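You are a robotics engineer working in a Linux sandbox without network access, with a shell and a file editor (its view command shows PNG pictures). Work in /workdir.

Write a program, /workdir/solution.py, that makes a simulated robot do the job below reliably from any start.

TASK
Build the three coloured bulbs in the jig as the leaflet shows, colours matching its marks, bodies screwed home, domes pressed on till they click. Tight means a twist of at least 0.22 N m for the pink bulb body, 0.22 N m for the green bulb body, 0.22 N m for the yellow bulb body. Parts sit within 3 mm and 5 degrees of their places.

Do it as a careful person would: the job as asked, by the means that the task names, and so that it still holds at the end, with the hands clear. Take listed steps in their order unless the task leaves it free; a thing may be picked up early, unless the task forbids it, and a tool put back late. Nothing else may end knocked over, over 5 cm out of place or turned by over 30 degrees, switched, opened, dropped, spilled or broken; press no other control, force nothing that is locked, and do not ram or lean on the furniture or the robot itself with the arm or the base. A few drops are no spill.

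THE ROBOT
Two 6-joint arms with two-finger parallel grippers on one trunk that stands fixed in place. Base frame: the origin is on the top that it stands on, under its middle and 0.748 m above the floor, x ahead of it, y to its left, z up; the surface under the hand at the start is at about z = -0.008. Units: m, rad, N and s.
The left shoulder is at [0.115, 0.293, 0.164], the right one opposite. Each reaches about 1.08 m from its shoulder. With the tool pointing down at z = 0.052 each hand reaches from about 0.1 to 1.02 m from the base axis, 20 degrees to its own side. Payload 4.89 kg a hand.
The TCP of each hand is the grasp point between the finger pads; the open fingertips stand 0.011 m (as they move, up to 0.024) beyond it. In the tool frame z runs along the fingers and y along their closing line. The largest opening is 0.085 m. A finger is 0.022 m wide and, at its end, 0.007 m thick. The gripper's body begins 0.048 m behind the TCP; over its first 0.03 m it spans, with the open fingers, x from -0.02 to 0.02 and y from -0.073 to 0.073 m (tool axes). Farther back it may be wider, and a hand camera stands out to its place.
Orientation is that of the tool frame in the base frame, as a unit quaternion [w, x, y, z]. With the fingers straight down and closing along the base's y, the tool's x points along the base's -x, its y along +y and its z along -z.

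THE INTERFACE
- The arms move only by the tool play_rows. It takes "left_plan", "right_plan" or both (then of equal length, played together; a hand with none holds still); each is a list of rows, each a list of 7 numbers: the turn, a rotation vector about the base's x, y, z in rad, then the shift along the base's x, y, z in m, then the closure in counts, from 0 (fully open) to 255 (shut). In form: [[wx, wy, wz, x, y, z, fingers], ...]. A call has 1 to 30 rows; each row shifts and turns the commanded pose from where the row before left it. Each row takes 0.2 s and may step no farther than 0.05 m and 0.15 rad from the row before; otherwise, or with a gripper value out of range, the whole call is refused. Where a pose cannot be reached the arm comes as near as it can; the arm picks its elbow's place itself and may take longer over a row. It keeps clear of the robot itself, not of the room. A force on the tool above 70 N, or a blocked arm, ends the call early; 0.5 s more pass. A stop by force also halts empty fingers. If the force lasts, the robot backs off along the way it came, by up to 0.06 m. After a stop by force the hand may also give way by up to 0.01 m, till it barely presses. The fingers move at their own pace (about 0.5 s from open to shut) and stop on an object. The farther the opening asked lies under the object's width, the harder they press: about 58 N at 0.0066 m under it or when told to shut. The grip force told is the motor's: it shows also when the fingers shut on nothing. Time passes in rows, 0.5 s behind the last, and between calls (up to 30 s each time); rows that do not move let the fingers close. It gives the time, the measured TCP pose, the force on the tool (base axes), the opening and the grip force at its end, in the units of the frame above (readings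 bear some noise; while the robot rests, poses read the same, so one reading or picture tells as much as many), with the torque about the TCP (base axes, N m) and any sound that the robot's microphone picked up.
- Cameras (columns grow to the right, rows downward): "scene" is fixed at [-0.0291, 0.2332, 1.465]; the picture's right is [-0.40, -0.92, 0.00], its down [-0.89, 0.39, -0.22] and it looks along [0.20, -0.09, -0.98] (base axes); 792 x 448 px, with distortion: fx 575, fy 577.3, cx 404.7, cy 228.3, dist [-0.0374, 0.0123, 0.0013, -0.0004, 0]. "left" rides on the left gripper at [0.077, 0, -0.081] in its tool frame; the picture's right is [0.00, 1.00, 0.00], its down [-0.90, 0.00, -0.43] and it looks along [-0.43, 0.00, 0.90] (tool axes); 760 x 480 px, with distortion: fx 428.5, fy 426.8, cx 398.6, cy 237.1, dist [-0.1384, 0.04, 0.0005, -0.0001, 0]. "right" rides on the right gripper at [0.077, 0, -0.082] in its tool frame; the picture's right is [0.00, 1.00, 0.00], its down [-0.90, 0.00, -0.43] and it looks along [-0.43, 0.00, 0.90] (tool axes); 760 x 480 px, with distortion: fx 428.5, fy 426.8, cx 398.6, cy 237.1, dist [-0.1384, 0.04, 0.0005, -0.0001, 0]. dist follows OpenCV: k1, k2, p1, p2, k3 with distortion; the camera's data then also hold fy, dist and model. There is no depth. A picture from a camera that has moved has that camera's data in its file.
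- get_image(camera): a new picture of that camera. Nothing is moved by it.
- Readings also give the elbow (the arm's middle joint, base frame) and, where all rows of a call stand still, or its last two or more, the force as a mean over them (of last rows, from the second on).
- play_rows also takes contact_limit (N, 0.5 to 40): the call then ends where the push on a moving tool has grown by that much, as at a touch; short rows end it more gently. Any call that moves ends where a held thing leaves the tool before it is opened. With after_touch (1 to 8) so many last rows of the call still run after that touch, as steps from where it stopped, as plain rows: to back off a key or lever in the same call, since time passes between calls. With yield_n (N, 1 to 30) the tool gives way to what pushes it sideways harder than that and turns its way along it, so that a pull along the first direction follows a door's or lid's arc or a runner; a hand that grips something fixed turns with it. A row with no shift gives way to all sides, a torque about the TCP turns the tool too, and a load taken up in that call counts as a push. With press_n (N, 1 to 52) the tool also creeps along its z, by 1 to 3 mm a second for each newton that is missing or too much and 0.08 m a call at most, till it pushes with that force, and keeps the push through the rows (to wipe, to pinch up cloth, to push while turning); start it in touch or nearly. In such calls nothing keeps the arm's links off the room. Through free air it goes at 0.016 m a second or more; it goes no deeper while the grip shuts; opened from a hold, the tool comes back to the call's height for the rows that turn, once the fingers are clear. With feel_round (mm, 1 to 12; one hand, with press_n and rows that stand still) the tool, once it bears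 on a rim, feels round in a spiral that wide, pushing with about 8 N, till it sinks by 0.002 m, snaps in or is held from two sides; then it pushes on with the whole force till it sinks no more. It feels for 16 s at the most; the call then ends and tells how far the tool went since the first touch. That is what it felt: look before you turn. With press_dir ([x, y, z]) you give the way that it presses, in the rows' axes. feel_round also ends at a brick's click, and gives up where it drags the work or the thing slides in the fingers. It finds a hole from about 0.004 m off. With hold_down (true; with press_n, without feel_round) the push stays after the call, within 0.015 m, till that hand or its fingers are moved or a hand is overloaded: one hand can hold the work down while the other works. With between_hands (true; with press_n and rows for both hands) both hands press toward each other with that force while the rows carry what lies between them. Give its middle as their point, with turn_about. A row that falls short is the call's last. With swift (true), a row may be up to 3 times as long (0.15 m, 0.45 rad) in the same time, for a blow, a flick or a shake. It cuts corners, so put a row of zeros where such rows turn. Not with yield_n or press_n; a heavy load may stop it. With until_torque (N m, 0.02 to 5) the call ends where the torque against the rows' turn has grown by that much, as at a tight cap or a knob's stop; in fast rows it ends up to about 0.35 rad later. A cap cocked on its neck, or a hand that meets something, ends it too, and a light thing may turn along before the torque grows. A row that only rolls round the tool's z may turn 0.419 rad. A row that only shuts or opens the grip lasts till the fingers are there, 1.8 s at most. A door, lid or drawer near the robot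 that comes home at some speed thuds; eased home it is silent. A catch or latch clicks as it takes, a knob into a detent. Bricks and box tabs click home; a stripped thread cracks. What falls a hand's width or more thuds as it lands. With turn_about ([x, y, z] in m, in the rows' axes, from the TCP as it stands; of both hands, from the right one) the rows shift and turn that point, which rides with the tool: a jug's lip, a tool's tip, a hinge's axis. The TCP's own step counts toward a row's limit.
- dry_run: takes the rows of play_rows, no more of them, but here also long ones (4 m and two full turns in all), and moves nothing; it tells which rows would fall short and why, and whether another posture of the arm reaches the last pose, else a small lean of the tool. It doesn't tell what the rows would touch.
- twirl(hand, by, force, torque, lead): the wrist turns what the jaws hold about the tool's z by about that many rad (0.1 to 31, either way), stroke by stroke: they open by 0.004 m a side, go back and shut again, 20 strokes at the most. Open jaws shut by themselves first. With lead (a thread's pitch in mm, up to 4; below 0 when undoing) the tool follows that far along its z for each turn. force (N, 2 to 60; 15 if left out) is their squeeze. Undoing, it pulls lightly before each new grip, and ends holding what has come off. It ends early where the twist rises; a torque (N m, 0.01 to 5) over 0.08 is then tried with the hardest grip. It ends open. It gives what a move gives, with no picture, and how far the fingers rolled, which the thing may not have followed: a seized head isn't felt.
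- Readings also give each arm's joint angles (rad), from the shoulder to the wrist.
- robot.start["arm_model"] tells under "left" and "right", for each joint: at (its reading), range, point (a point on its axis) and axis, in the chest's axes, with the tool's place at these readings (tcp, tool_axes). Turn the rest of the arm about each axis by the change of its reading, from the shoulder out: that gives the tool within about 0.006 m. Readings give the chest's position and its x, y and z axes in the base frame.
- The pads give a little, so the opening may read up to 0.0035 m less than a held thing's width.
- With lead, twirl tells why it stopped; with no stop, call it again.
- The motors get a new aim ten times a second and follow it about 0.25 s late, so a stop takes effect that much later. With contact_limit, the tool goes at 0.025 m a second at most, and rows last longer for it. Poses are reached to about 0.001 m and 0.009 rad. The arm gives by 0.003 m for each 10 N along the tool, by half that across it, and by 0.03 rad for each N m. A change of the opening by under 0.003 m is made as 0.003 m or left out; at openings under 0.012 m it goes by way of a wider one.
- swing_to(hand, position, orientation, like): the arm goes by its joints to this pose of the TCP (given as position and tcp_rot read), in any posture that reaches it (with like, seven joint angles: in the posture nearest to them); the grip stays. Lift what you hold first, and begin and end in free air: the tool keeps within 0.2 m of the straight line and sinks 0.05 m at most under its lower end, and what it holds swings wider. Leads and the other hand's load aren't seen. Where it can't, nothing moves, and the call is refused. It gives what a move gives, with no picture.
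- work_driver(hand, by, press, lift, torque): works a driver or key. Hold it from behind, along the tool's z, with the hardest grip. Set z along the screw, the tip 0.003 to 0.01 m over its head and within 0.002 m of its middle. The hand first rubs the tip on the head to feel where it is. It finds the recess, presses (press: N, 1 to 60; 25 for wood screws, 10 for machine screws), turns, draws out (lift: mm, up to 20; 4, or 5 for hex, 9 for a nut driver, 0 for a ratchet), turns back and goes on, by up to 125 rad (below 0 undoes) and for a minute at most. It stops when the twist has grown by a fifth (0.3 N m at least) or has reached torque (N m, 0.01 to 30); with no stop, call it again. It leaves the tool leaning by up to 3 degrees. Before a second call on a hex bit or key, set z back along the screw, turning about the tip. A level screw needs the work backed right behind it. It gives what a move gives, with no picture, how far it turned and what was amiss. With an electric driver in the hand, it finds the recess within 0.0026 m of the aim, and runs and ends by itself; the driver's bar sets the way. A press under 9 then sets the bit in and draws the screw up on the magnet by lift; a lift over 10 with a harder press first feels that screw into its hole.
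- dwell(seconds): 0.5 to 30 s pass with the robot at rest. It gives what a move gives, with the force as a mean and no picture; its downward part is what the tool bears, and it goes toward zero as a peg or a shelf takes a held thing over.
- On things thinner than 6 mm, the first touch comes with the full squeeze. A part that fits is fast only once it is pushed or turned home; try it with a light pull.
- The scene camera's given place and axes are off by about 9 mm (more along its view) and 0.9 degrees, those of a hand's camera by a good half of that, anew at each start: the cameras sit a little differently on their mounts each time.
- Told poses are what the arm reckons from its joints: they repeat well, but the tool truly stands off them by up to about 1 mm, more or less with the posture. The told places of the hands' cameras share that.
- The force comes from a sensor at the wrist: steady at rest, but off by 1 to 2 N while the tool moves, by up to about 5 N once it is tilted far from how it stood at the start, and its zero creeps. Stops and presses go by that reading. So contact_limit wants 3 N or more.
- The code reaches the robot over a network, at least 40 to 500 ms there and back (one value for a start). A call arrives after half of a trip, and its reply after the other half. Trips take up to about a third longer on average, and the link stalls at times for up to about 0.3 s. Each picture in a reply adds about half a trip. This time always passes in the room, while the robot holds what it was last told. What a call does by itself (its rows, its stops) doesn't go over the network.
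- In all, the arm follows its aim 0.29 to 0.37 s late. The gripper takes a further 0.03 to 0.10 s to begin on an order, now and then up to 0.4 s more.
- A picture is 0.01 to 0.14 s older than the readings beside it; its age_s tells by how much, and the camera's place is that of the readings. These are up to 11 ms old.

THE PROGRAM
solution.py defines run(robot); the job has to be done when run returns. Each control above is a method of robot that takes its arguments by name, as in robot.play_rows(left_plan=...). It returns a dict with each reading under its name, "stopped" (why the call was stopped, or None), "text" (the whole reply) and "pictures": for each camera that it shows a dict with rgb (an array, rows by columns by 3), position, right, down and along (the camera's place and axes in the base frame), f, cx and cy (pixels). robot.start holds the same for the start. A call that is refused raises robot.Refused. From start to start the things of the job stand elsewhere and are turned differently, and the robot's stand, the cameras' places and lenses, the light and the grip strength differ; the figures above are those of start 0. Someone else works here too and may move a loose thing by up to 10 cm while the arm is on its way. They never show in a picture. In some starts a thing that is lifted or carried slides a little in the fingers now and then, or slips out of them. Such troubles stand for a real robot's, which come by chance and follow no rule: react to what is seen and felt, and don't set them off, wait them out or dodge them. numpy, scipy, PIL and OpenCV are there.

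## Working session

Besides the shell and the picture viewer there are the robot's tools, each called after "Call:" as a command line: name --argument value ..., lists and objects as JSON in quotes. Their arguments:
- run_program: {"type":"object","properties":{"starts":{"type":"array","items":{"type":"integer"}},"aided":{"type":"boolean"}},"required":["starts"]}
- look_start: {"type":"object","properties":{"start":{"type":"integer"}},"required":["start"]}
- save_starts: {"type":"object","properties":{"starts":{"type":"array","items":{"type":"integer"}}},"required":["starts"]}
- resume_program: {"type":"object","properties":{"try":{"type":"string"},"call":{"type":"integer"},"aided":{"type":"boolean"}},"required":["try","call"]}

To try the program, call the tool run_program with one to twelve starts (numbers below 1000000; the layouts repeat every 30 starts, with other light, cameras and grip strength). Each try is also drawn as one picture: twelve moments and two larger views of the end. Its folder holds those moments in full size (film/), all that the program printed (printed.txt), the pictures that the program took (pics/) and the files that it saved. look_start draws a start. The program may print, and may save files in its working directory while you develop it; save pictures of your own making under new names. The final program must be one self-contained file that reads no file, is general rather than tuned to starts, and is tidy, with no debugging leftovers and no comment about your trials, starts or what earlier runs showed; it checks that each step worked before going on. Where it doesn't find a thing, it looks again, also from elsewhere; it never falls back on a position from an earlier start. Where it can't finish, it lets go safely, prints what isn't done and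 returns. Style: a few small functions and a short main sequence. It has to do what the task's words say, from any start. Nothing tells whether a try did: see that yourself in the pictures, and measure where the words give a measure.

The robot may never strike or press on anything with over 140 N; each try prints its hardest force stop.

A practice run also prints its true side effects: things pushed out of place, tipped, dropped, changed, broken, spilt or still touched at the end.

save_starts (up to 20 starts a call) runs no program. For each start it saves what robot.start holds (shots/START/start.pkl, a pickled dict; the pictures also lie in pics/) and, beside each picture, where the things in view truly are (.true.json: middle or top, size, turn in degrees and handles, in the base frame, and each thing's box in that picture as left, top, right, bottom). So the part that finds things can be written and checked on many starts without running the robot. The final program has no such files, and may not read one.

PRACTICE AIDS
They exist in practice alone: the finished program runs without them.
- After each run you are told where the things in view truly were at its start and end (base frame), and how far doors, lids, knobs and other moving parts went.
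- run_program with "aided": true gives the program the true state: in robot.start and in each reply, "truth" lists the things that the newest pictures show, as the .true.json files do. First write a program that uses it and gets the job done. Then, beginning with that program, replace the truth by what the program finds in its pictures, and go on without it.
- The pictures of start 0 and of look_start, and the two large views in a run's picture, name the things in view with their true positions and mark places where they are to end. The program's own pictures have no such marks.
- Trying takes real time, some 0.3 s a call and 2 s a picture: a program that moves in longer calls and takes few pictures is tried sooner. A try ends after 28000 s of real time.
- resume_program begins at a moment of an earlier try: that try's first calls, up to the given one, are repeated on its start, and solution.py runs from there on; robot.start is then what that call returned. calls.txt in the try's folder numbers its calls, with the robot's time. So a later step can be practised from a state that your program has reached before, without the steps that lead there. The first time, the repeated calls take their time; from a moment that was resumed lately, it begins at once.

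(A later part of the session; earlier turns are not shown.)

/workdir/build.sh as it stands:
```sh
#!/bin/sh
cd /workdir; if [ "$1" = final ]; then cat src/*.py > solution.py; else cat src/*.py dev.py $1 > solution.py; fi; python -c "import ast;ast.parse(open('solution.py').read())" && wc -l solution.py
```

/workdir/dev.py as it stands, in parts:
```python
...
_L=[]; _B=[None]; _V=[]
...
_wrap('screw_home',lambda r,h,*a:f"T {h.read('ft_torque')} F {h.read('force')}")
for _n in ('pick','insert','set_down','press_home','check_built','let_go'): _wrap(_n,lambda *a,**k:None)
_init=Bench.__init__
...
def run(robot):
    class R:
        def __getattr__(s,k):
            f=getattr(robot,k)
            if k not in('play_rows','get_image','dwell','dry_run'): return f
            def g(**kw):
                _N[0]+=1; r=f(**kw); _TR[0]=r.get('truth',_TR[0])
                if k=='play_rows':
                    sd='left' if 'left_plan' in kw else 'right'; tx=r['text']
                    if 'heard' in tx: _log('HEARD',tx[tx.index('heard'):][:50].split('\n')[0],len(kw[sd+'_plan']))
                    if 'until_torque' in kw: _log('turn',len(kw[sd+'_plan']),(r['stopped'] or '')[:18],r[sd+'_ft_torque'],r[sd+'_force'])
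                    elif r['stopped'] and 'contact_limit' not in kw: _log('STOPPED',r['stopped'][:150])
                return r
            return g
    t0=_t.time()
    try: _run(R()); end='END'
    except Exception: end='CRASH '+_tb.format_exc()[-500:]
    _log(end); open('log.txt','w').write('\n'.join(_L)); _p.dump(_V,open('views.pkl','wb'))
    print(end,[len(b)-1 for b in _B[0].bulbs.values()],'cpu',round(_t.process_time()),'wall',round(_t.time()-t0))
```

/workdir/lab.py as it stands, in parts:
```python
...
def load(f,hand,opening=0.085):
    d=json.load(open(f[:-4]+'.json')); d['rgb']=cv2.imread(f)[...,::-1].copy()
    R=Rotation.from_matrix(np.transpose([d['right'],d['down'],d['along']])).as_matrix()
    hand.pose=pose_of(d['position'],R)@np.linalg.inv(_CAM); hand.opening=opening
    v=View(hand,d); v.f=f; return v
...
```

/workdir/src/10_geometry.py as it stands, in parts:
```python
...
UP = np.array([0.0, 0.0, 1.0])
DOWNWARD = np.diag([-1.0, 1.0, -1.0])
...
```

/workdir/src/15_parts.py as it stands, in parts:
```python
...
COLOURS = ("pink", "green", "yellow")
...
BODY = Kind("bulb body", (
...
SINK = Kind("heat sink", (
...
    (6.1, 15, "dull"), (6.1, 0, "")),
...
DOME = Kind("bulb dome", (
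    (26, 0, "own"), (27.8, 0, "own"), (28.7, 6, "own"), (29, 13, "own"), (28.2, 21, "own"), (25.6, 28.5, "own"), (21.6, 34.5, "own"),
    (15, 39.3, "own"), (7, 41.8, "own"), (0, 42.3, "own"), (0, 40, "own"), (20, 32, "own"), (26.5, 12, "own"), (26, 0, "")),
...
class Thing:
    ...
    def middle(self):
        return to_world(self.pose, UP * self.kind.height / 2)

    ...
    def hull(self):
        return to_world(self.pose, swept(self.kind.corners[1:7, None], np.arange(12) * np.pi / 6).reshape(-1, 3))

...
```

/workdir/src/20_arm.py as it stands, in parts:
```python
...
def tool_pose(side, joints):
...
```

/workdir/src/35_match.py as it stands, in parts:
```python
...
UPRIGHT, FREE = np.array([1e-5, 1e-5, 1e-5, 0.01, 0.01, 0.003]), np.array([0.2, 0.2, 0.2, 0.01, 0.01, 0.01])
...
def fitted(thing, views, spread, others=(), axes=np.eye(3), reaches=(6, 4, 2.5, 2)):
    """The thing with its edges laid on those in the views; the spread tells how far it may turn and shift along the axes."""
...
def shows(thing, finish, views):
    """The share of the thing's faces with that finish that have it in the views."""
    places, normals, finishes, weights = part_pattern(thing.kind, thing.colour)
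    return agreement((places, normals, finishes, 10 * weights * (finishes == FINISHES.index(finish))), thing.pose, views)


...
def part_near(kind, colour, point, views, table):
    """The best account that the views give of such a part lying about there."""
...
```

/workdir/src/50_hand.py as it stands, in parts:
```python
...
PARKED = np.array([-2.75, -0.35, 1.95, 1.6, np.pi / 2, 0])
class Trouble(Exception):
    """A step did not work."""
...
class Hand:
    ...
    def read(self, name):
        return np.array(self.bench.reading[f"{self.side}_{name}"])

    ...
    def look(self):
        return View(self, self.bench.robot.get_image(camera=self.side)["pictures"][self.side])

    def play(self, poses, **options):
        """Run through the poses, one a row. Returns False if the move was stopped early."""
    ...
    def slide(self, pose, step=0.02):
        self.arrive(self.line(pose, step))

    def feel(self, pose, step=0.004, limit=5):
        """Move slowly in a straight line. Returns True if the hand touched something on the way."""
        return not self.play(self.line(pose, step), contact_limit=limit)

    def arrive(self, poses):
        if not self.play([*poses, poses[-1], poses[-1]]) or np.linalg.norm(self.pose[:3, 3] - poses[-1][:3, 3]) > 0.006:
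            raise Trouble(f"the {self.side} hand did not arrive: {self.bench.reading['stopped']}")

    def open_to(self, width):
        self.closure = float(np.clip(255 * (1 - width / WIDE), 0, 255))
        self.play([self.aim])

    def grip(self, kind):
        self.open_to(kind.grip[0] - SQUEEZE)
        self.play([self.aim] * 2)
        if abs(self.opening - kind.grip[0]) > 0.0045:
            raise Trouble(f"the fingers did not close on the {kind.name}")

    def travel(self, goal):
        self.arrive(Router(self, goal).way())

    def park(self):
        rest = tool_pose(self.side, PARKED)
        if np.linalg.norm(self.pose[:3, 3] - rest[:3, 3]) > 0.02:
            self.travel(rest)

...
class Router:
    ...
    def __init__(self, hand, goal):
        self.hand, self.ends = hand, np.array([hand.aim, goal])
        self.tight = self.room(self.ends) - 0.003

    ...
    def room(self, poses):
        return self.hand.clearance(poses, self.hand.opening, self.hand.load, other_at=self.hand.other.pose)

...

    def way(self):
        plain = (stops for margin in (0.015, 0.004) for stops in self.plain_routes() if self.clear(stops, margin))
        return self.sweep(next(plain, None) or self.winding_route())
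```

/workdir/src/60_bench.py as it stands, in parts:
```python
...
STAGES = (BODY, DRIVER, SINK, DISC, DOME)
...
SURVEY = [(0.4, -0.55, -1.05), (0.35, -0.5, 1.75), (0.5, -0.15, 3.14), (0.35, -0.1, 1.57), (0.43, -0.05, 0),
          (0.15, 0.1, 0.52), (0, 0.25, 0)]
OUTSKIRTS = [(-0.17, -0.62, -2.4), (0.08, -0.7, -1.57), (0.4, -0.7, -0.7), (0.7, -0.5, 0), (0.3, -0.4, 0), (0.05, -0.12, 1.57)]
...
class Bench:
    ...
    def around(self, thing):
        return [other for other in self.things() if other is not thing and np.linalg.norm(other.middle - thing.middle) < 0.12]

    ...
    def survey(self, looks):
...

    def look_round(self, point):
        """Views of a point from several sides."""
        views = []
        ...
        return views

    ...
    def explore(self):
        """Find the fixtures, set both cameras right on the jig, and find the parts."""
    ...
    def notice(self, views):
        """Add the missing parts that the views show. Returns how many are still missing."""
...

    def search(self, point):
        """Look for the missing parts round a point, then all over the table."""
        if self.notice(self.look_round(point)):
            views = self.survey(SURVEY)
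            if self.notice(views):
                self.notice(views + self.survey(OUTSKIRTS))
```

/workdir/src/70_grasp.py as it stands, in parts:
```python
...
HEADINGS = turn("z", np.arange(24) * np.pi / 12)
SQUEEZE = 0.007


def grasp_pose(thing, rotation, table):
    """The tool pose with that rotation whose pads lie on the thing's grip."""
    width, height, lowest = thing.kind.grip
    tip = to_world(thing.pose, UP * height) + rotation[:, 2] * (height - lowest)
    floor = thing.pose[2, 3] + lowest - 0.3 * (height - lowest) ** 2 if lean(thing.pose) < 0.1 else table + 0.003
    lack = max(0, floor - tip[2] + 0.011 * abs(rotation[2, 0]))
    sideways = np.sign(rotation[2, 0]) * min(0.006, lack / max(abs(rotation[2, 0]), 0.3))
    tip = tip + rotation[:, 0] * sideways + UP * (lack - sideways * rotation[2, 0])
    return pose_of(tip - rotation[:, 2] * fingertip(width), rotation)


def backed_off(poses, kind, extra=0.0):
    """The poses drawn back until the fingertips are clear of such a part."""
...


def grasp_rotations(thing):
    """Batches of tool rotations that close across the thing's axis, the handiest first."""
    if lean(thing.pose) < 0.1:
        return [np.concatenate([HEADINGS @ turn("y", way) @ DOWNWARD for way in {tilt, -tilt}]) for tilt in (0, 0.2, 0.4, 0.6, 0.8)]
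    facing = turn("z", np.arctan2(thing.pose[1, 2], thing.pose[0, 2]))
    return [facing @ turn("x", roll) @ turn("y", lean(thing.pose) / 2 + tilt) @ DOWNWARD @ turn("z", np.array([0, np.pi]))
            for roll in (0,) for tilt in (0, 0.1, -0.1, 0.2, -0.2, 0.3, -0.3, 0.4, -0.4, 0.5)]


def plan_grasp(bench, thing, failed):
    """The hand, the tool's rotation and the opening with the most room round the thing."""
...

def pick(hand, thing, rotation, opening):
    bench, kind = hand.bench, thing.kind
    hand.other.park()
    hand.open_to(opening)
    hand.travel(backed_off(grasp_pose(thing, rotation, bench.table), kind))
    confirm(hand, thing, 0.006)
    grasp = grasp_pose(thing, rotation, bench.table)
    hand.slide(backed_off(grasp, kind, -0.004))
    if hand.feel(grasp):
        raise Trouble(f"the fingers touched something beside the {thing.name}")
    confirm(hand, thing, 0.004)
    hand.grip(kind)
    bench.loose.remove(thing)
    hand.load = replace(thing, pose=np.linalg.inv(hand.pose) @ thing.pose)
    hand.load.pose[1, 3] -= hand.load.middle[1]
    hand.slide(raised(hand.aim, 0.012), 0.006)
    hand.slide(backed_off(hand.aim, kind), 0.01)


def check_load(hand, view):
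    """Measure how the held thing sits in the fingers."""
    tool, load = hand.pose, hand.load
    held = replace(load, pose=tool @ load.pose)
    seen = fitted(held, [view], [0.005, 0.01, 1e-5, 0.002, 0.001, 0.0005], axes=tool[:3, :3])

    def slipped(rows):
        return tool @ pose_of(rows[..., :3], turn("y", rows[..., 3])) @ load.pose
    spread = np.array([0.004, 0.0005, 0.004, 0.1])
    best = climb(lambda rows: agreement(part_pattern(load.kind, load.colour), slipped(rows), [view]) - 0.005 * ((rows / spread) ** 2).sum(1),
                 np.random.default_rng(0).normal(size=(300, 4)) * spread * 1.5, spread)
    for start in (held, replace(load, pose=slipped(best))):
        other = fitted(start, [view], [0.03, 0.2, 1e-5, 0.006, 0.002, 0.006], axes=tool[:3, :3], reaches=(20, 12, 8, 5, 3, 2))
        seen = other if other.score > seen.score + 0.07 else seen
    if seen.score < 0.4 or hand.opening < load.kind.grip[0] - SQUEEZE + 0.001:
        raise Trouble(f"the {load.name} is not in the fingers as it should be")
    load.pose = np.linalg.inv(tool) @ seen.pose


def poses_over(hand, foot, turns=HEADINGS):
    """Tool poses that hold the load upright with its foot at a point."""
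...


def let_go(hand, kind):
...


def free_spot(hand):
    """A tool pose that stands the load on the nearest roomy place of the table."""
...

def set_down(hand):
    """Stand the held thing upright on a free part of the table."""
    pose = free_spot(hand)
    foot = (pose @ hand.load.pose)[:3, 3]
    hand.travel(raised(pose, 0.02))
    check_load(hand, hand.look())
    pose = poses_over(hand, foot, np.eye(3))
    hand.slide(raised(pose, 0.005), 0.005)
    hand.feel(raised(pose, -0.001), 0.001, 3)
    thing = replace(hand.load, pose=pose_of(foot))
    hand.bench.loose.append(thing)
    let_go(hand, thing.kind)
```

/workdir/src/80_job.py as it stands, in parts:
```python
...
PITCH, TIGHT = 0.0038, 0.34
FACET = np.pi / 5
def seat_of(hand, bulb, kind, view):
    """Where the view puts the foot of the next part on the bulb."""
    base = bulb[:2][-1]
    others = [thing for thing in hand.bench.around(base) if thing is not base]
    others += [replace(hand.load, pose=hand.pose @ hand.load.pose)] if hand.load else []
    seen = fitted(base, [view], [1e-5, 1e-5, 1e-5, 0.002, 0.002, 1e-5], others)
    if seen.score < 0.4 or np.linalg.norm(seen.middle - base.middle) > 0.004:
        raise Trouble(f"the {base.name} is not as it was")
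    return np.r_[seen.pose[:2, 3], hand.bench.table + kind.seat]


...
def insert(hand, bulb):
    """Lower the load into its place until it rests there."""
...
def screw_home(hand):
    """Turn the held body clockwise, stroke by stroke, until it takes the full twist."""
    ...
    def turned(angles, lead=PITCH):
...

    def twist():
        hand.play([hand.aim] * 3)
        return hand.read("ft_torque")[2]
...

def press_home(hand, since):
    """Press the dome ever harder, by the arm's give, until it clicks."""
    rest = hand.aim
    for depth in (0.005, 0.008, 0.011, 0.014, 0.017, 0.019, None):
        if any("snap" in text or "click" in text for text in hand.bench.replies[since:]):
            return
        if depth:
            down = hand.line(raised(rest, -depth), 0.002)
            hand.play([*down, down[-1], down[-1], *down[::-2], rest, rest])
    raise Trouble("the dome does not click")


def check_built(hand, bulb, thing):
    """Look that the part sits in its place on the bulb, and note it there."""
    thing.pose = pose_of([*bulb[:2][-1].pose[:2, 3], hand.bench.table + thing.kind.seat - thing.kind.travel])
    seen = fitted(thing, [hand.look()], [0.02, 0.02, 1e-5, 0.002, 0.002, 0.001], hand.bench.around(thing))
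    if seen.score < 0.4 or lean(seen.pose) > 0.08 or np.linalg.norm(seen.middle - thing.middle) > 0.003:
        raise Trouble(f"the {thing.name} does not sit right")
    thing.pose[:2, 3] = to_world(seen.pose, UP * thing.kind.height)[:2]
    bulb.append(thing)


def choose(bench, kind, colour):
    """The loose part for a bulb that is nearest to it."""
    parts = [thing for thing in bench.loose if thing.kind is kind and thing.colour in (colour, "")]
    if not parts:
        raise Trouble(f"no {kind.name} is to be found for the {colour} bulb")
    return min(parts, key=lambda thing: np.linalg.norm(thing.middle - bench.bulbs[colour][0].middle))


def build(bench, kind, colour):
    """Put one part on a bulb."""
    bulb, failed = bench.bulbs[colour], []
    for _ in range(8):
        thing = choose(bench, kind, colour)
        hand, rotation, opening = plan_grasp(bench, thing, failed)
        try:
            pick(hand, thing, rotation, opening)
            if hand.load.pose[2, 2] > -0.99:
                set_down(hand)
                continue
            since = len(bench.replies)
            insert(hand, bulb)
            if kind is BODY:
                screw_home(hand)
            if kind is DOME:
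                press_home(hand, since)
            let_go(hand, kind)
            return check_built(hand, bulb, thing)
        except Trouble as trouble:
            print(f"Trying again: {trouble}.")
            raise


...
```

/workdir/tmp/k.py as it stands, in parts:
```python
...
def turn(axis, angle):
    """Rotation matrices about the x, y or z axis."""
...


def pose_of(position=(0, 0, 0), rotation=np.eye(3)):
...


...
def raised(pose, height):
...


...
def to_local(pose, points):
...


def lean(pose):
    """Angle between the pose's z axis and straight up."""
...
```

```bash
cd /workdir && for n in 0 9; do grep -E "HEARD|STOPPED|grip" runs/014_start$n/log.txt | head -5; grep turn runs/014_start$n/log.txt | sed 's/.*, \([-0-9.]*\)\] \[.*/\1/' | tr '\n' ' '; echo; done; grep -n -B3 -A12 "tight" runs/008_start0/solution.py | tail -22; grep -v TRUE runs/008_start0/printed.txt | grep turn | cut -c1-100 | tail -8
```

```text
  207.3 c80 grip 0.0556 56.3
  243.6 c95 grip 0.0556 56.4
  275.1 c104 grip 0.0556 56.7
0.01 0.02 0.03 -0.09 -0.13 -0.11 -0.14 -0.14 -0.16 -0.18 -0.14 -0.17 -0.19 -0.19 -0.18 -0.18 -0.17 -0.18 -0.15 -0.18 -0.19 -0.17 -0.19 -0.17 -0.2 -0.18 -0.16 -0.19 -0.17 -0.17 -0.17 -0.17 -0.18 -0.18 -0.16 -0.18 -0.16 -0.17 -0.19 -0.16 -0.17 -0.17 -0.19 -0.18 -0.19 -0.2 -0.19 -0.19 -0.18 -0.18 -0.19 -0.17 -0.19 -0.17 -0.19 -0.2 -0.17 -0.18 -0.2 -0.19 -0.19 -0.18 -0.16 -0.18 -0.19 -0.19 -0.16 -0.18 -0.19 -0.19 -0.19 -0.21 -0.17 -0.2 -0.19 -0.19 -0.18 -0.17 -0.17 
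  187.0 c78 grip 0.0547 27.7
  225.2 c93 grip 0.0547 27.3
  257.7 c102 grip 0.0547 27.4
0.03 0.03 0.02 -0.11 -0.14 -0.15 -0.17 -0.17 -0.19 -0.2 -0.23 -0.23 -0.24 -0.25 -0.24 -0.24 -0.25 -0.24 -0.24 -0.25 -0.25 -0.25 -0.24 -0.24 -0.24 -0.24 -0.24 -0.24 -0.24 -0.23 -0.25 -0.24 -0.24 -0.24 -0.26 -0.24 -0.25 -0.24 -0.24 -0.24 -0.23 -0.24 -0.23 -0.23 -0.22 -0.25 -0.24 -0.24 -0.24 -0.25 -0.24 -0.25 -0.25 -0.22 -0.23 -0.15 -0.25 -0.17 -0.24 -0.24 -0.21 -0.21 -0.23 -0.25 -0.22 -0.22 -0.16 -0.25 -0.22 -0.24 -0.26 -0.26 -0.26 -0.26 -0.23 -0.26 -0.26 -0.26 -0.25 
47-            if L.last['stopped']: break
48-        if L.last['stopped']: break
49-    for i in range(14):
50:        L.play([[0,0,-0.02,0,0,0,255]]+[[0,0,0,0,0,0,255]]*3); L.say('tight'); tr(L,'yellow bulb body')
51-        if L.last['left_ft_torque'][2]>0.9: break
52-    L.grip(50); L.say('open'); tr(L,'yellow bulb body')
53-    print('done'+' '*3000)
turn t 51.1 p [0.2666, -0.0543, 0.0724] F [-0.1, -0.6, -0.3] T [0.05, -0.05, 0.03] op 0.0548 57.5 []
turn t 53.1 p [0.2663, -0.0546, 0.0715] F [-0.1, -0.9, -0.1] T [0.07, -0.01, 0.04] op 0.0548 57.5 []
turn t 55.1 p [0.2664, -0.0547, 0.0708] F [-2.0, -5.0, 0.0] T [0.16, -0.01, 0.03] op 0.0548 57.4 []
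turn t 56.4 p [0.2667, -0.054, 0.0706] F [3.7, 1.9, -0.1] T [0.03, 0.18, -0.17] op 0.0544 54.6 ['sto
```

```bash
cd /workdir && python - <<'E'
s=open('src/70_grasp.py').read()
s=s.replace("SQUEEZE = 0.007\n","")
s=s.replace(" - 0.3 * (height - lowest) ** 2","")
s=s.replace('''    return [facing @ turn("x", roll) @ turn("y", lean(thing.pose) / 2 + tilt) @ DOWNWARD @ turn("z", np.array([0, np.pi]))
            for roll in (0,) for tilt''','''    return [facing @ turn("y", lean(thing.pose) / 2 + tilt) @ DOWNWARD @ turn("z", np.array([0, np.pi]))
            for tilt''')
s=s.replace("def pick(hand","def take_hold(hand")
s=s.replace('''hand.load.middle[1]
    hand.slide(raised(hand.aim, 0.012), 0.006)
    hand.slide(backed_off(hand.aim, kind), 0.01)
''','''hand.load.middle[1]


def lift(hand):
    foot = (hand.pose @ hand.load.pose)[2, 3] - hand.bench.table
    if hand.feel(raised(hand.aim, 0.025 if foot < 0.02 else 0.045), 0.005, 25):
        raise Trouble(f"the {hand.load.name} does not come up")
''')
s=s.replace("hand.opening < load.kind.grip[0] - SQUEEZE + 0.001","not hand.holds(load.kind)")
a=s.index("def set_down")
s=s[:a]+'''def set_down(hand):
    """Stand the held thing upright on a free part of the table."""
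    pose = free_spot(hand)
    foot = (pose @ hand.load.pose)[:3, 3]
    hand.travel(raised(pose, 0.02))
    with suppress(Trouble):
        check_load(hand, hand.look())
    pose = poses_over(hand, foot, np.eye(3))
    hand.slide(raised(pose, 0.018), 0.005)
    hand.feel(raised(pose, -0.001), 0.0015, 3)
    thing = replace(hand.load, pose=pose_of(foot))
    hand.bench.loose.append(thing)
    let_go(hand, thing.kind)
    return thing


'''
open('src/70_grasp.py','w').write(s)
s=open('src/50_hand.py').read()
a=s.index("    def grip("); b=s.index("    def travel(")
s=s[:a]+'''    def holds(self, kind):
        return abs(self.opening - kind.grip[0]) < 0.005

    def grip(self, kind):
        self.open_to(kind.grip[0] - 0.011)
        self.play([self.aim] * 2)
        if not self.holds(kind):
            raise Trouble(f"the fingers did not close on the {kind.name}")

'''+s[b:]
s=s.replace('''    def park(self):
        rest = tool_pose(self.side, PARKED)
        if np.linalg.norm(self.pose[:3, 3] - rest[:3, 3]) > 0.02:
''','''    def rise(self):
        if self.aim[2, 3] < 0.16:
            with suppress(Trouble):
                self.travel(raised(self.aim, 0.17 - self.aim[2, 3]))

    def park(self):
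        rest = tool_pose(self.side, PARKED)
        if np.linalg.norm(self.pose[:3, 3] - rest[:3, 3]) > 0.02:
            self.rise()
''')
s=s.replace('''    def way(self):
''','''    def way(self):
        if self.tight[1] < -0.005:
            raise Trouble(f"the {self.hand.side} hand has no room there")
''')
s=s.replace("self.tight = self.room(self.ends) - 0.003","self.tight = np.maximum(self.room(self.ends), -0.01) - 0.003")
open('src/50_hand.py','w').write(s)

s=open('src/60_bench.py').read()
a=s.index("    def search(")
s=s[:a]+'''    def seat(self, bulb, kind):
        """The pose of such a part when it is put on the bulb."""
        return pose_of([*bulb[:2][-1].pose[:2, 3], self.table + kind.seat])

    def notice_on_bulbs(self, lost, views):
        """Add the lost part if it lies on one of the bulbs."""
        for bulb in self.bulbs.values():
            if len(bulb) == STAGES.index(lost.kind) + 1:
                guesses = [replace(lost, pose=raised(self.seat(bulb, lost.kind), up)) for up in (-lost.kind.travel, 0.004, 0.012)]
                found = [fitted(guess, views, FREE / 2, self.around(guess), reaches=(12, 8, 5, 3, 2)) for guess in guesses]
                found.append(part_near(lost.kind, lost.colour, guesses[2].middle, views, bulb[-1].hull()[:, 2].max() - 0.012))
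                best = max(found, key=lambda thing: thing.score)
                if best.score > 0.55 and shows(best, lost.colour or "pale", views) > 0.2 - (lost.kind is SINK):
                    return self.loose.append(best)

    def search(self, lost, point):
        """Look for a lost part round a point, then all over the table."""
        known, views = len(self.loose), self.look_round(point)
        self.notice(views)
        if len(self.loose) == known:
            views += self.look_round(self.bulbs[COLOURS[1]][0].middle + UP * 0.04)
            self.notice_on_bulbs(lost, views)
        for looks in (SURVEY, OUTSKIRTS):
            if len(self.loose) == known:
                views += self.survey(looks)
                self.notice(views)


'''
open('src/60_bench.py','w').write(s)

s=open('src/80_job.py').read()
a=s.index("    def twist():"); b=s.index("def press_home")
s=s[:a]+'''    careful = 0
    for _ in range(80):
        stroke = turned(np.arange(1, 48) * 0.12)
        if not len(stroke):
            hand.open_to(BODY.grip[0] + 0.014)
            back = turned(-np.arange(1, 46) * FACET / 5, 0)
            hand.arrive([hand.aim, *back[:len(back) // 5 * 5]])
            hand.grip(BODY)
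        elif not careful:
            careful = 0 if hand.play(stroke, until_torque=0.1) else 5
        else:
            hand.play(turned(np.full(4, 0.03)))
            twist = hand.read("ft_torque")[2]
            if twist > TIGHT and hand.play([hand.aim] * 2) and hand.read("ft_torque")[2] > TIGHT - 0.04:
                return
            careful = 5 if twist > 0.07 else careful - 1
    raise Trouble("the bulb body does not get tight")


'''+s[b:]
s=s.replace("thing.pose = pose_of([*bulb[:2][-1].pose[:2, 3], hand.bench.table + thing.kind.seat - thing.kind.travel])","thing.pose = raised(hand.bench.seat(bulb, thing.kind), -thing.kind.travel)")
s=s.replace("    others = [thing for thing in hand.bench.around(base) if thing is not base]\n    others += [replace(hand.load, pose=hand.pose @ hand.load.pose)] if hand.load else []\n","    others = hand.bench.around(base) + [replace(hand.load, pose=hand.pose @ hand.load.pose)]\n")
a=s.index("def build(")
s=s[:a]+'''def recover(hand, thing):
    """Empty the hand, take it out of the way and find the thing again."""
    bench, point = hand.bench, thing.middle
    if hand.load and hand.holds(thing.kind):
        thing = set_down(hand)
    elif hand.aim[2, 3] < 0.16:
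        let_go(hand, thing.kind)
    hand.load = None
    if thing in bench.loose:
        bench.loose.remove(thing)
        point = thing.middle
    else:
        point = np.r_[hand.pose[:2, 3], bench.table]
    hand.rise()
    bench.search(thing, point)


def build(bench, kind, colour):
    """Put one part on a bulb and make it fast."""
    bulb, failed, since = bench.bulbs[colour], [], len(bench.replies)
    for _ in range(8):
        thing = choose(bench, kind, colour)
        hand, rotation, opening = plan_grasp(bench, thing, failed)
        try:
            take_hold(hand, thing, rotation, opening)
            if not in_place(bench, thing, bulb):
                lift(hand)
                if hand.load.pose[2, 2] > -0.99:
                    set_down(hand)
                    continue
                insert(hand, bulb)
            if kind is BODY:
                screw_home(hand)
            if kind is DOME:
                press_home(hand, since)
            let_go(hand, kind)
            return check_built(hand, bulb, thing)
        except Trouble as trouble:
            print(f"Trying again: {trouble}.")
            failed.append(rotation)
            recover(hand, thing)
    raise Trouble(f"the {kind.name} could not be put on the {colour} bulb")


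def run(robot):
    bench = Bench(robot)
    bench.explore()
    for kind in STAGES:
        for colour in COLOURS:
            build(bench, kind, colour)
    for hand in bench.hands:
        hand.park()
'''
s=s.replace('''def choose(''','''def in_place(bench, thing, bulb):
    x, y, z = to_local(bench.seat(bulb, thing.kind), thing.pose[:3, 3])
    return np.hypot(x, y) < 0.003 and -0.003 - thing.kind.travel < z < 0.003 and lean(thing.pose) < 0.1


def choose(''')
open('src/80_job.py','w').write(s)
s=open('dev.py').read()
s=s.replace("('pick',","('take_hold','lift','recover',").replace("_tb.format_exc()[-500:]","_tb.format_exc()").replace("print(end,","print(end[-150:],")
s=s.replace("                    elif r['stopped'] and","                    elif _s._getframe(2).f_code.co_name=='screw_home': _L[-1]+=f\" {r[sd+'_ft_torque'][2]}\"\n                    elif r['stopped'] and")
open('dev.py','w').write(s)
E
./build.sh
```

```text
1295 solution.py
```

Call:
run_program --starts '[0,9,3,5]' --aided true

```text
start 0: the program ran to its end; ended at 1118 s after 524 calls; force stops 0; side effects: none; picture: runs/015_start0/film.png
truly, at the start (base frame, m): bulb driver middle [0.189, 0.095, 0.019], turned -157.0 degrees; heat sink middle [0.372, 0.377, 0.0], turned 58.0 degrees; pink light disc middle [0.19, -0.172, -0.002], turned 16.0 degrees; bulb driver middle [0.333, 0.45, 0.019], turned 172.0 degrees; heat sink middle [0.51, -0.003, 0.0], turned -33.0 degrees; green light disc middle [0.307, -0.219, -0.002], turned 131.0 degrees; bulb driver middle [0.093, 0.117, 0.019], turned 167.0 degrees; yellow light disc middle [0.199, -0.325, -0.002], turned 7.0 degrees; pink bulb body middle [0.386, 0.06, 0.029], turned -84.0 degrees; pink bulb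 dome middle [0.49, -0.204, 0.013], turned 168.0 degrees; green bulb body middle [0.158, 0.029, 0.023], turned 157.0 degrees; green bulb dome middle [0.035, -0.179, 0.013], turned 176.0 degrees; yellow bulb body middle [0.492, 0.239, 0.023], turned -120.0 degrees; yellow bulb dome middle [0.414, -0.158, 0.013], turned -77.0 degrees; leaflet middle [0.661, -0.085, 0.125], turned -102.0 degrees
truly, at the end (base frame, m): heat sink middle [0.266, -0.054, 0.078], turned -3.0 degrees; pink light disc middle [0.306, 0.142, 0.091], turned 29.0 degrees; bulb driver middle [0.267, -0.055, 0.067], turned 82.0 degrees; heat sink middle [0.286, 0.044, 0.078], turned -19.0 degrees; green light disc middle [0.286, 0.043, 0.091], turned 160.0 degrees; bulb driver middle [0.286, 0.043, 0.067], turned -178.0 degrees; heat sink middle [0.307, 0.142, 0.078], turned 162.0 degrees; yellow light disc middle [0.267, -0.055, 0.091], turned 37.0 degrees; pink bulb body middle [0.306, 0.142, 0.045], turned 96.0 degrees; pink bulb dome middle [0.49, -0.202, 0.013], turned 165.0 degrees; green bulb body middle [0.286, 0.044, 0.045], turned -9.0 degrees; green bulb dome middle [0.035, -0.179, 0.013], turned 176.0 degrees; yellow bulb body middle [0.266, -0.054, 0.045], turned 16.0 degrees; yellow bulb dome middle [0.414, -0.158, 0.013], turned -77.0 degrees; leaflet middle [0.661, -0.085, 0.125], turned -102.0 degrees; flex spool middle [0.595, -0.6, 0.022], turned 121.0 degrees
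Trying again: the fingers did not close on the bulb dome.
Trying again: the fingers did not close on the bulb dome.
Trying again: the fingers did not close on the bulb dome.
Trying again: the fingers did not close on the bulb dome.
Trying again: the fingers did not close on the bulb dome.
Trying again: the fingers did not close on the bulb dome.
Trying again: the fingers did not close on the bulb dome.
Trying again: the fingers did not close on the bulb dome.
build
    raise Trouble(f"the {kind.name} could not be put on the {colour} bulb")
<run_path>.Trouble: the bulb dome could not be put on the pink bulb
 [4, 4, 4] cpu 31 wall 740

start 9: the program ran to its end; ended at 269 s after 114 calls; force stops 0; side effects: none; picture: runs/015_start9/film.png
truly, at the start (base frame, m): bulb driver middle [0.258, -0.2, 0.019], turned -90.0 degrees; heat sink middle [0.139, -0.031, 0.0], turned 101.0 degrees; pink light disc middle [0.431, -0.478, -0.002], turned 12.0 degrees; bulb driver middle [0.463, 0.269, 0.019], turned 75.0 degrees; heat sink middle [0.128, 0.227, 0.0], turned 165.0 degrees; green light disc middle [0.239, -0.147, -0.002], turned 30.0 degrees; bulb driver middle [0.423, 0.373, 0.019], turned 150.0 degrees; heat sink middle [0.347, 0.201, 0.0], turned -165.0 degrees; yellow light disc middle [0.535, -0.266, -0.002], turned 32.0 degrees; pink bulb body middle [0.414, -0.338, 0.023], turned 156.0 degrees; pink bulb dome middle [0.578, -0.437, 0.013], turned -118.0 degrees; green bulb body middle [0.388, -0.093, 0.016], turned 95.0 degrees; green bulb dome middle [0.2, -0.287, 0.013], turned 136.0 degrees; yellow bulb body middle [0.279, 0.138, 0.023], turned -165.0 degrees; yellow bulb dome middle [0.23, -0.473, 0.013], turned -4.0 degrees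; leaflet middle [0.675, -0.027, 0.125], turned -75.0 degrees
truly, at the end (base frame, m): bulb driver middle [0.258, -0.2, 0.019], turned -90.0 degrees; heat sink middle [0.139, -0.031, 0.0], turned 101.0 degrees; pink light disc middle [0.431, -0.478, -0.002], turned 12.0 degrees; bulb driver middle [0.463, 0.269, 0.019], turned 75.0 degrees; heat sink middle [0.128, 0.227, 0.0], turned 165.0 degrees; green light disc middle [0.239, -0.147, -0.002], turned 30.0 degrees; bulb driver middle [0.423, 0.373, 0.019], turned 150.0 degrees; heat sink middle [0.347, 0.201, 0.0], turned -165.0 degrees; yellow light disc middle [0.535, -0.266, -0.002], turned 32.0 degrees; pink bulb body middle [0.305, 0.02, 0.045], turned 36.0 degrees; pink bulb dome middle [0.578, -0.437, 0.013], turned -118.0 degrees; green bulb body middle [0.388, -0.093, 0.016], turned 95.0 degrees; green bulb dome middle [0.2, -0.287, 0.013], turned 136.0 degrees; yellow bulb body middle [0.279, 0.138, 0.023], turned -165.0 degrees; yellow bulb dome middle [0.23, -0.473, 0.013], turned -4.0 degrees; leaflet middle [0.675, -0.027, 0.125], turned -75.0 degrees
ion.py", line 973, in plan_grasp
    raise Trouble(f"no hand can get at the {thing.name}")
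<run_path>.Trouble: no hand can get at the green bulb body
 [1, 0, 0] cpu 15 wall 185

start 3: the program ran to its end; ended at 1263 s after 539 calls; force stops 0; side effects: none; picture: runs/015_start3/film.png
truly, at the start (base frame, m): bulb driver middle [0.304, 0.41, 0.024], turned 115.0 degrees; heat sink middle [0.345, 0.312, 0.005], turned 15.0 degrees; pink light disc middle [0.282, -0.387, 0.003], turned 28.0 degrees; bulb driver middle [0.203, 0.042, 0.024], turned -57.0 degrees; green light disc middle [0.467, -0.094, 0.003], turned -64.0 degrees; bulb driver middle [0.285, 0.354, 0.024], turned 84.0 degrees; heat sink middle [0.476, 0.209, 0.005], turned -40.0 degrees; yellow light disc middle [0.349, -0.146, 0.003], turned 89.0 degrees; pink bulb body middle [0.148, 0.119, 0.028], turned 174.0 degrees; pink bulb dome middle [0.325, -0.255, 0.018], turned 161.0 degrees; green bulb body middle [0.176, -0.051, 0.028], turned -163.0 degrees; green bulb dome middle [0.592, -0.241, 0.018], turned 106.0 degrees; yellow bulb dome middle [0.194, -0.167, 0.018], turned -6.0 degrees; leaflet middle [0.689, 0.138, 0.13], turned -85.0 degrees
truly, at the end (base frame, m): bulb driver middle [0.322, -0.034, 0.072], turned -5.0 degrees; heat sink middle [0.322, -0.034, 0.083], turned -32.0 degrees; pink light disc middle [0.288, 0.164, 0.096], turned 58.0 degrees; bulb driver middle [0.289, 0.164, 0.072], turned -43.0 degrees; heat sink middle [0.289, 0.164, 0.083], turned 17.0 degrees; green light disc middle [0.306, 0.065, 0.096], turned -49.0 degrees; bulb driver middle [0.306, 0.065, 0.072], turned 71.0 degrees; heat sink middle [0.306, 0.065, 0.083], turned -70.0 degrees; yellow light disc middle [0.322, -0.033, 0.096], turned 104.0 degrees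; pink bulb body middle [0.289, 0.164, 0.05], turned 8.0 degrees; pink bulb dome middle [0.325, -0.257, 0.018], turned 165.0 degrees; green bulb body middle [0.305, 0.065, 0.05], turned 12.0 degrees; green bulb dome middle [0.592, -0.241, 0.018], turned 106.0 degrees; yellow bulb body middle [0.322, -0.033, 0.05], turned 61.0 degrees; yellow bulb dome middle [0.194, -0.167, 0.018], turned -6.0 degrees
Trying again: the fingers did not close on the bulb dome.
Trying again: the fingers did not close on the bulb dome.
Trying again: the fingers did not close on the bulb dome.
Trying again: the fingers did not close on the bulb dome.
Trying again: the fingers did not close on the bulb dome.
Trying again: the fingers did not close on the bulb dome.
Trying again: the fingers did not close on the bulb dome.
Trying again: the fingers did not close on the bulb dome.
build
    raise Trouble(f"the {kind.name} could not be put on the {colour} bulb")
<run_path>.Trouble: the bulb dome could not be put on the pink bulb
 [4, 4, 4] cpu 30 wall 810

start 5: the program ran to its end; ended at 1103 s after 486 calls; force stops 0; side effects: none; picture: runs/015_start5/film.png
truly, at the start (base frame, m): bulb driver middle [0.518, 0.156, 0.019], turned 166.0 degrees; heat sink middle [0.291, 0.428, 0.0], turned -80.0 degrees; pink light disc middle [0.176, -0.18, -0.001], turned 71.0 degrees; bulb driver middle [0.399, 0.365, 0.019], turned -67.0 degrees; heat sink middle [0.157, 0.299, 0.0], turned -101.0 degrees; green light disc middle [0.2, -0.108, -0.001], turned -135.0 degrees; bulb driver middle [0.331, 0.267, 0.019], turned -4.0 degrees; heat sink middle [0.451, 0.29, 0.0], turned 168.0 degrees; yellow light disc middle [0.218, -0.361, -0.001], turned -33.0 degrees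; pink bulb body middle [0.239, 0.004, 0.024], turned -132.0 degrees; pink bulb dome middle [0.474, -0.168, 0.014], turned 168.0 degrees; green bulb body middle [0.366, -0.141, 0.024], turned 45.0 degrees; green bulb dome middle [0.363, -0.297, 0.014], turned -166.0 degrees; yellow bulb body middle [0.189, 0.194, 0.024], turned -77.0 degrees; yellow bulb dome middle [0.486, -0.314, 0.014], turned -9.0 degrees; leaflet middle [0.678, -0.093, 0.125], turned -89.0 degrees
truly, at the end (base frame, m): bulb driver middle [0.308, 0.011, 0.067], turned 136.0 degrees; heat sink middle [0.306, -0.088, 0.078], turned -116.0 degrees; bulb driver middle [0.307, -0.089, 0.067], turned -126.0 degrees; heat sink middle [0.307, 0.011, 0.078], turned -162.0 degrees; green light disc middle [0.307, 0.011, 0.092], turned -135.0 degrees; yellow light disc middle [0.307, -0.088, 0.092], turned 7.0 degrees; pink bulb dome middle [0.308, 0.111, 0.098], turned -132.0 degrees; green bulb body middle [0.308, 0.011, 0.046], turned -97.0 degrees; green bulb dome middle [0.308, 0.011, 0.098], turned -120.0 degrees; yellow bulb body middle [0.307, -0.089, 0.046], turned 94.0 degrees; yellow bulb dome middle [0.307, -0.089, 0.098], turned 20.0 degrees
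END [5, 5, 5] cpu 24 wall 813
```

```bash
cd /workdir && ls && wc -l src/*.py && cat build.sh && cat src/00_head.py src/10_geometry.py src/15_parts.py
```

```text
base0.py
build.sh
cal0.py
cover.py
dev.py
drytest.py
fake.py
jig0.py
lab.py
pics
runs
sheet.py
shots
solution.py
src
start0
t_ba.py
t_find.py
t_route.py
t_zero.py
tmp
truth.py
vis0.py
    9 src/00_head.py
   58 src/10_geometry.py
  130 src/15_parts.py
   73 src/20_arm.py
   98 src/30_view.py
  151 src/35_match.py
   62 src/40_fixtures.py
  217 src/50_hand.py
  127 src/60_bench.py
  148 src/70_grasp.py
  160 src/80_job.py
 1233 total
#!/bin/sh
cd /workdir; if [ "$1" = final ]; then cat src/*.py > solution.py; else cat src/*.py dev.py $1 > solution.py; fi; python -c "import ast;ast.parse(open('solution.py').read())" && wc -l solution.py
"""Builds three coloured bulbs in the jig: bodies, drivers, heat sinks, light discs, domes."""
from contextlib import suppress
from dataclasses import dataclass, replace
from functools import cache, cached_property

import cv2
import numpy as np
from scipy.spatial.transform import Rotation

# ---------------------------------------------------------------- geometry

UP = np.array([0.0, 0.0, 1.0])
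DOWNWARD = np.diag([-1.0, 1.0, -1.0])


def unit(v):
    return v / np.maximum(np.linalg.norm(v, axis=-1, keepdims=True), 1e-12)


def turn(axis, angle):
    """Rotation matrices about the x, y or z axis."""
    return Rotation.from_rotvec(np.multiply.outer(angle, np.eye(3)["xyz".index(axis)])).as_matrix()


def pose_of(position=(0, 0, 0), rotation=np.eye(3)):
    position = np.asarray(position, float)
    pose = np.zeros(np.broadcast_shapes(position.shape[:-1], rotation.shape[:-2]) + (4, 4))
    pose[..., :3, :3], pose[..., :3, 3], pose[..., 3, 3] = rotation, position, 1
    return pose


def moved(pose, change):
    """The pose turned about its own origin by change[:3] and shifted by change[3:]."""
    return pose_of(pose[:3, 3] + change[3:], Rotation.from_rotvec(change[:3]).as_matrix() @ pose[:3, :3])


def change_between(a, b):
    return np.r_[Rotation.from_matrix(b[:3, :3] @ a[:3, :3].T).as_rotvec(), b[:3, 3] - a[:3, 3]]


def raised(pose, height):
    return pose_of(UP * height) @ pose


def to_world(pose, points):
    return points @ np.swapaxes(pose[..., :3, :3], -1, -2) + (pose[..., None, :3, 3] if pose.ndim > 2 else pose[:3, 3])


def to_local(pose, points):
    return (points - pose[:3, 3]) @ pose[:3, :3]


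def lean(pose):
    """Angle between the pose's z axis and straight up."""
    return np.arccos(np.clip(pose[..., 2, 2], -1, 1))


def distance_to(solid, points):
    """Signed distance to a box (pose, three half sizes) or a cylinder (pose, radius and half height)."""
    pose, half = solid
    p = abs(to_local(pose, points))
    if len(half) == 2:
        p = np.stack([np.hypot(p[..., 0], p[..., 1]), p[..., 2]], -1)
    out = p - half
    return np.linalg.norm(np.maximum(out, 0), axis=-1) + np.minimum(out.max(-1), 0)


# ---------------------------------------------------------------- the parts

COLOURS = ("pink", "green", "yellow")


@dataclass(frozen=True, eq=False)
class Kind:
    """A turned part. Its outline lists radius and height in mm and the finish from there on, outside first."""
    name: str
    outline: tuple
    finish: str = ""            # by which it is spotted, besides its own colour
    leans: tuple = (0.0,)       # of its axis, in the ways that it can lie
    grip: tuple = ()            # its width and height there, and the least height of the fingertips
    seat: float = 0.0           # of the placed part's foot over the table
    entry: float = 0.0          # how far over its seat the part is still free
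    travel: float = 0.0         # how far it sinks from its seat when it is made fast

    @cached_property
    def corners(self):
        return np.array([corner[:2] for corner in self.outline]) / 1000

    @cached_property
    def normals(self):
        return unit(np.diff(self.corners, axis=0)[:, ::-1] * [1, -1])

    @cached_property
    def radius(self):
        return self.corners[:, 0].max()

    @cached_property
    def height(self):
        return self.corners[:, 1].max()

    @cached_property
    def section(self):
        """Where there is material, by height and radius in quarter millimetres."""
        image = np.zeros((400, 400), np.uint8)
        cv2.fillPoly(image, [np.int32(self.corners * 4000)], 1)
        return cv2.polylines(image, [np.int32(self.corners * 4000)], False, 0, 3) > 0


BODY = Kind("bulb body", (
    (0, 0, "dull"), (8, 0, "dull"), (11.7, 4, "dull"), (12.2, 17, "pale"), (16.1, 34, "pale"), (26.8, 50.9, "own"),
    (28.2, 62, "white"), (19.7, 62, "pale"), (19, 55, "pale"), (10.5, 36, "pale"), (10.5, 26, "pale"), (0, 26, "")),
    finish="white", leans=(0, 1.2, np.pi), grip=(0.0555, 0.058, 0.044), seat=0.0276, entry=0.019, travel=0.0058)
DRIVER = Kind("bulb driver", (
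    (0, 0, "blue"), (8.5, 0, "blue"), (9.5, 1.2, "blue"), (9.8, 27.8, "blue"), (6.1, 28, "pale"), (6, 44.2, "dull"), (6, 48.5, "pale"),
    (6.1, 51, "pale"), (4.7, 53.2, "pale"), (0, 53.2, "")),
    finish="blue", leans=(0, np.pi / 2), grip=(0.012, 0.043, 0.038), seat=0.048, entry=0.04)
SINK = Kind("heat sink", (
    (6.1, 0, "white"), (19.2, 0, "dull"), (19.2, 5.5, "white"), (22.5, 5.5, "dull"), (22.6, 12.6, "white"), (21.6, 15, "white"),
    (6.1, 15, "dull"), (6.1, 0, "")),
    finish="white", leans=(0, np.pi / 2, np.pi), grip=(0.0455, 0.011, 0.0075), seat=0.0781, entry=0.027)
DISC = Kind("light disc", (
    (6.1, 0, "own"), (19.8, 0, "own"), (20.2, 3, "own"), (9.5, 3, "pale"), (9.8, 12, "white"), (6.1, 12, "dull"), (6.1, 0, "")),
    leans=(0, 2.4, np.pi), grip=(0.0192, 0.008, 0.0045), seat=0.093, entry=0.012)
DOME = Kind("bulb dome", (
    (26, 0, "own"), (27.8, 0, "own"), (28.7, 6, "own"), (29, 13, "own"), (28.2, 21, "own"), (25.6, 28.5, "own"), (21.6, 34.5, "own"),
    (15, 39.3, "own"), (7, 41.8, "own"), (0, 42.3, "own"), (0, 40, "own"), (20, 32, "own"), (26.5, 12, "own"), (26, 0, "")),
    leans=(0, 1.9, 2.8), grip=(0.0555, 0.011, 0.003), seat=0.085, entry=0.025, travel=0.0013)
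SOCKET = Kind("socket", (
    (0, 12, "dark"), (30, 12, "dark"), (30, 14, "dull"), (19.8, 22.2, "dark"), (20, 43, "dull"), (15.1, 43, "dark"), (14, 21.8, "dull"),
    (0, 21.8, "")))


def swept(outline, angles):
    """Radius and height, turned about the z axis."""
    radius, height, angles = np.broadcast_arrays(outline[..., 0], outline[..., 1], angles)
    return np.stack([radius * np.cos(angles), radius * np.sin(angles), height], -1)


@dataclass(eq=False)
class Thing:
    kind: Kind
    colour: str
    pose: np.ndarray            # origin in the middle of the foot, z along the axis
    score: float = 0.0

    @property
    def name(self):
        return f"{self.colour} {self.kind.name}".strip()

    @property
    def middle(self):
        return to_world(self.pose, UP * self.kind.height / 2)

    def solids(self):
        """A stack of three cylinders that covers the thing."""
        radii, heights = self.kind.corners.T
        levels = np.linspace(0, self.kind.height, 4)
        wide = [radii[(heights > a - 0.009) & (heights < b + 0.007)].max() for a, b in zip(levels, levels[1:])]
        return [(self.pose @ pose_of(UP * (a + levels[1] / 2)), (r, levels[1] / 2)) for a, r in zip(levels, wide)]

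    def hull(self):
        return to_world(self.pose, swept(self.kind.corners[1:7, None], np.arange(12) * np.pi / 6).reshape(-1, 3))

    def hides(self, points, eye):
        points, eye = to_local(self.pose, points), to_local(self.pose, eye)
        rays = unit(eye - points)
        nearest = ((UP * self.kind.height / 2 - points) * rays).sum(1)
        along = np.maximum(nearest[:, None] + np.arange(-0.042, 0.042, 0.001), 0.001)
        x, y, z = 4000 * (points[:, None] + along[..., None] * rays[:, None]).T
        return self.kind.section[tuple(np.clip([z, np.hypot(x, y)], 0, 399).astype(int))].any(0)

    def contour(self, view, others=()):
        """Points on the edges that the view should show, and the edges' directions there."""
        corners, normals = self.kind.corners, self.kind.normals
        eye = to_local(self.pose, view.pose[:3, 3])
        bearing = np.arctan2(eye[1], eye[0])
        gain, bar = normals[:, 0] * np.hypot(eye[0], eye[1]), (normals * (corners[:-1] - [0, eye[2]])).sum(1)
        points, directions = [], []
        for i, (a, b) in enumerate(zip(corners, corners[1:])):
            angles = np.linspace(-np.pi, np.pi, int(a[0] * 2500), endpoint=False)
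            before, after = gain[i - 1] * np.cos(angles) > bar[i - 1], gain[i] * np.cos(angles) > bar[i]
            sharp = normals[i - 1] @ normals[i] < 0.3 or self.kind.outline[i - 1][2] != self.kind.outline[i][2]
            angles = bearing + angles[before | after if sharp else before ^ after]
            points.append(swept(a, angles))
            directions.append(swept(np.array([1, 0]), angles + np.pi / 2))
            if abs(bar[i]) < abs(gain[i]) and a[0] + b[0] > 0:
                line = np.linspace(a, b, int(np.linalg.norm(b - a) * 400) + 2)[1:-1]
                for angle in bearing + np.arccos(bar[i] / gain[i]) * np.array([-1, 1]):
                    points.append(swept(line, angle))
                    directions.append(swept(unit(b - a) + 0 * line, angle))
        points, directions = to_world(self.pose, np.vstack(points)), np.vstack(directions) @ self.pose[:3, :3].T
        seen = view.locate(points)[2]
        for thing in (self, *others):
            seen[seen] = ~thing.hides(points[seen], view.pose[:3, 3])
        return points[seen], directions[seen]
```

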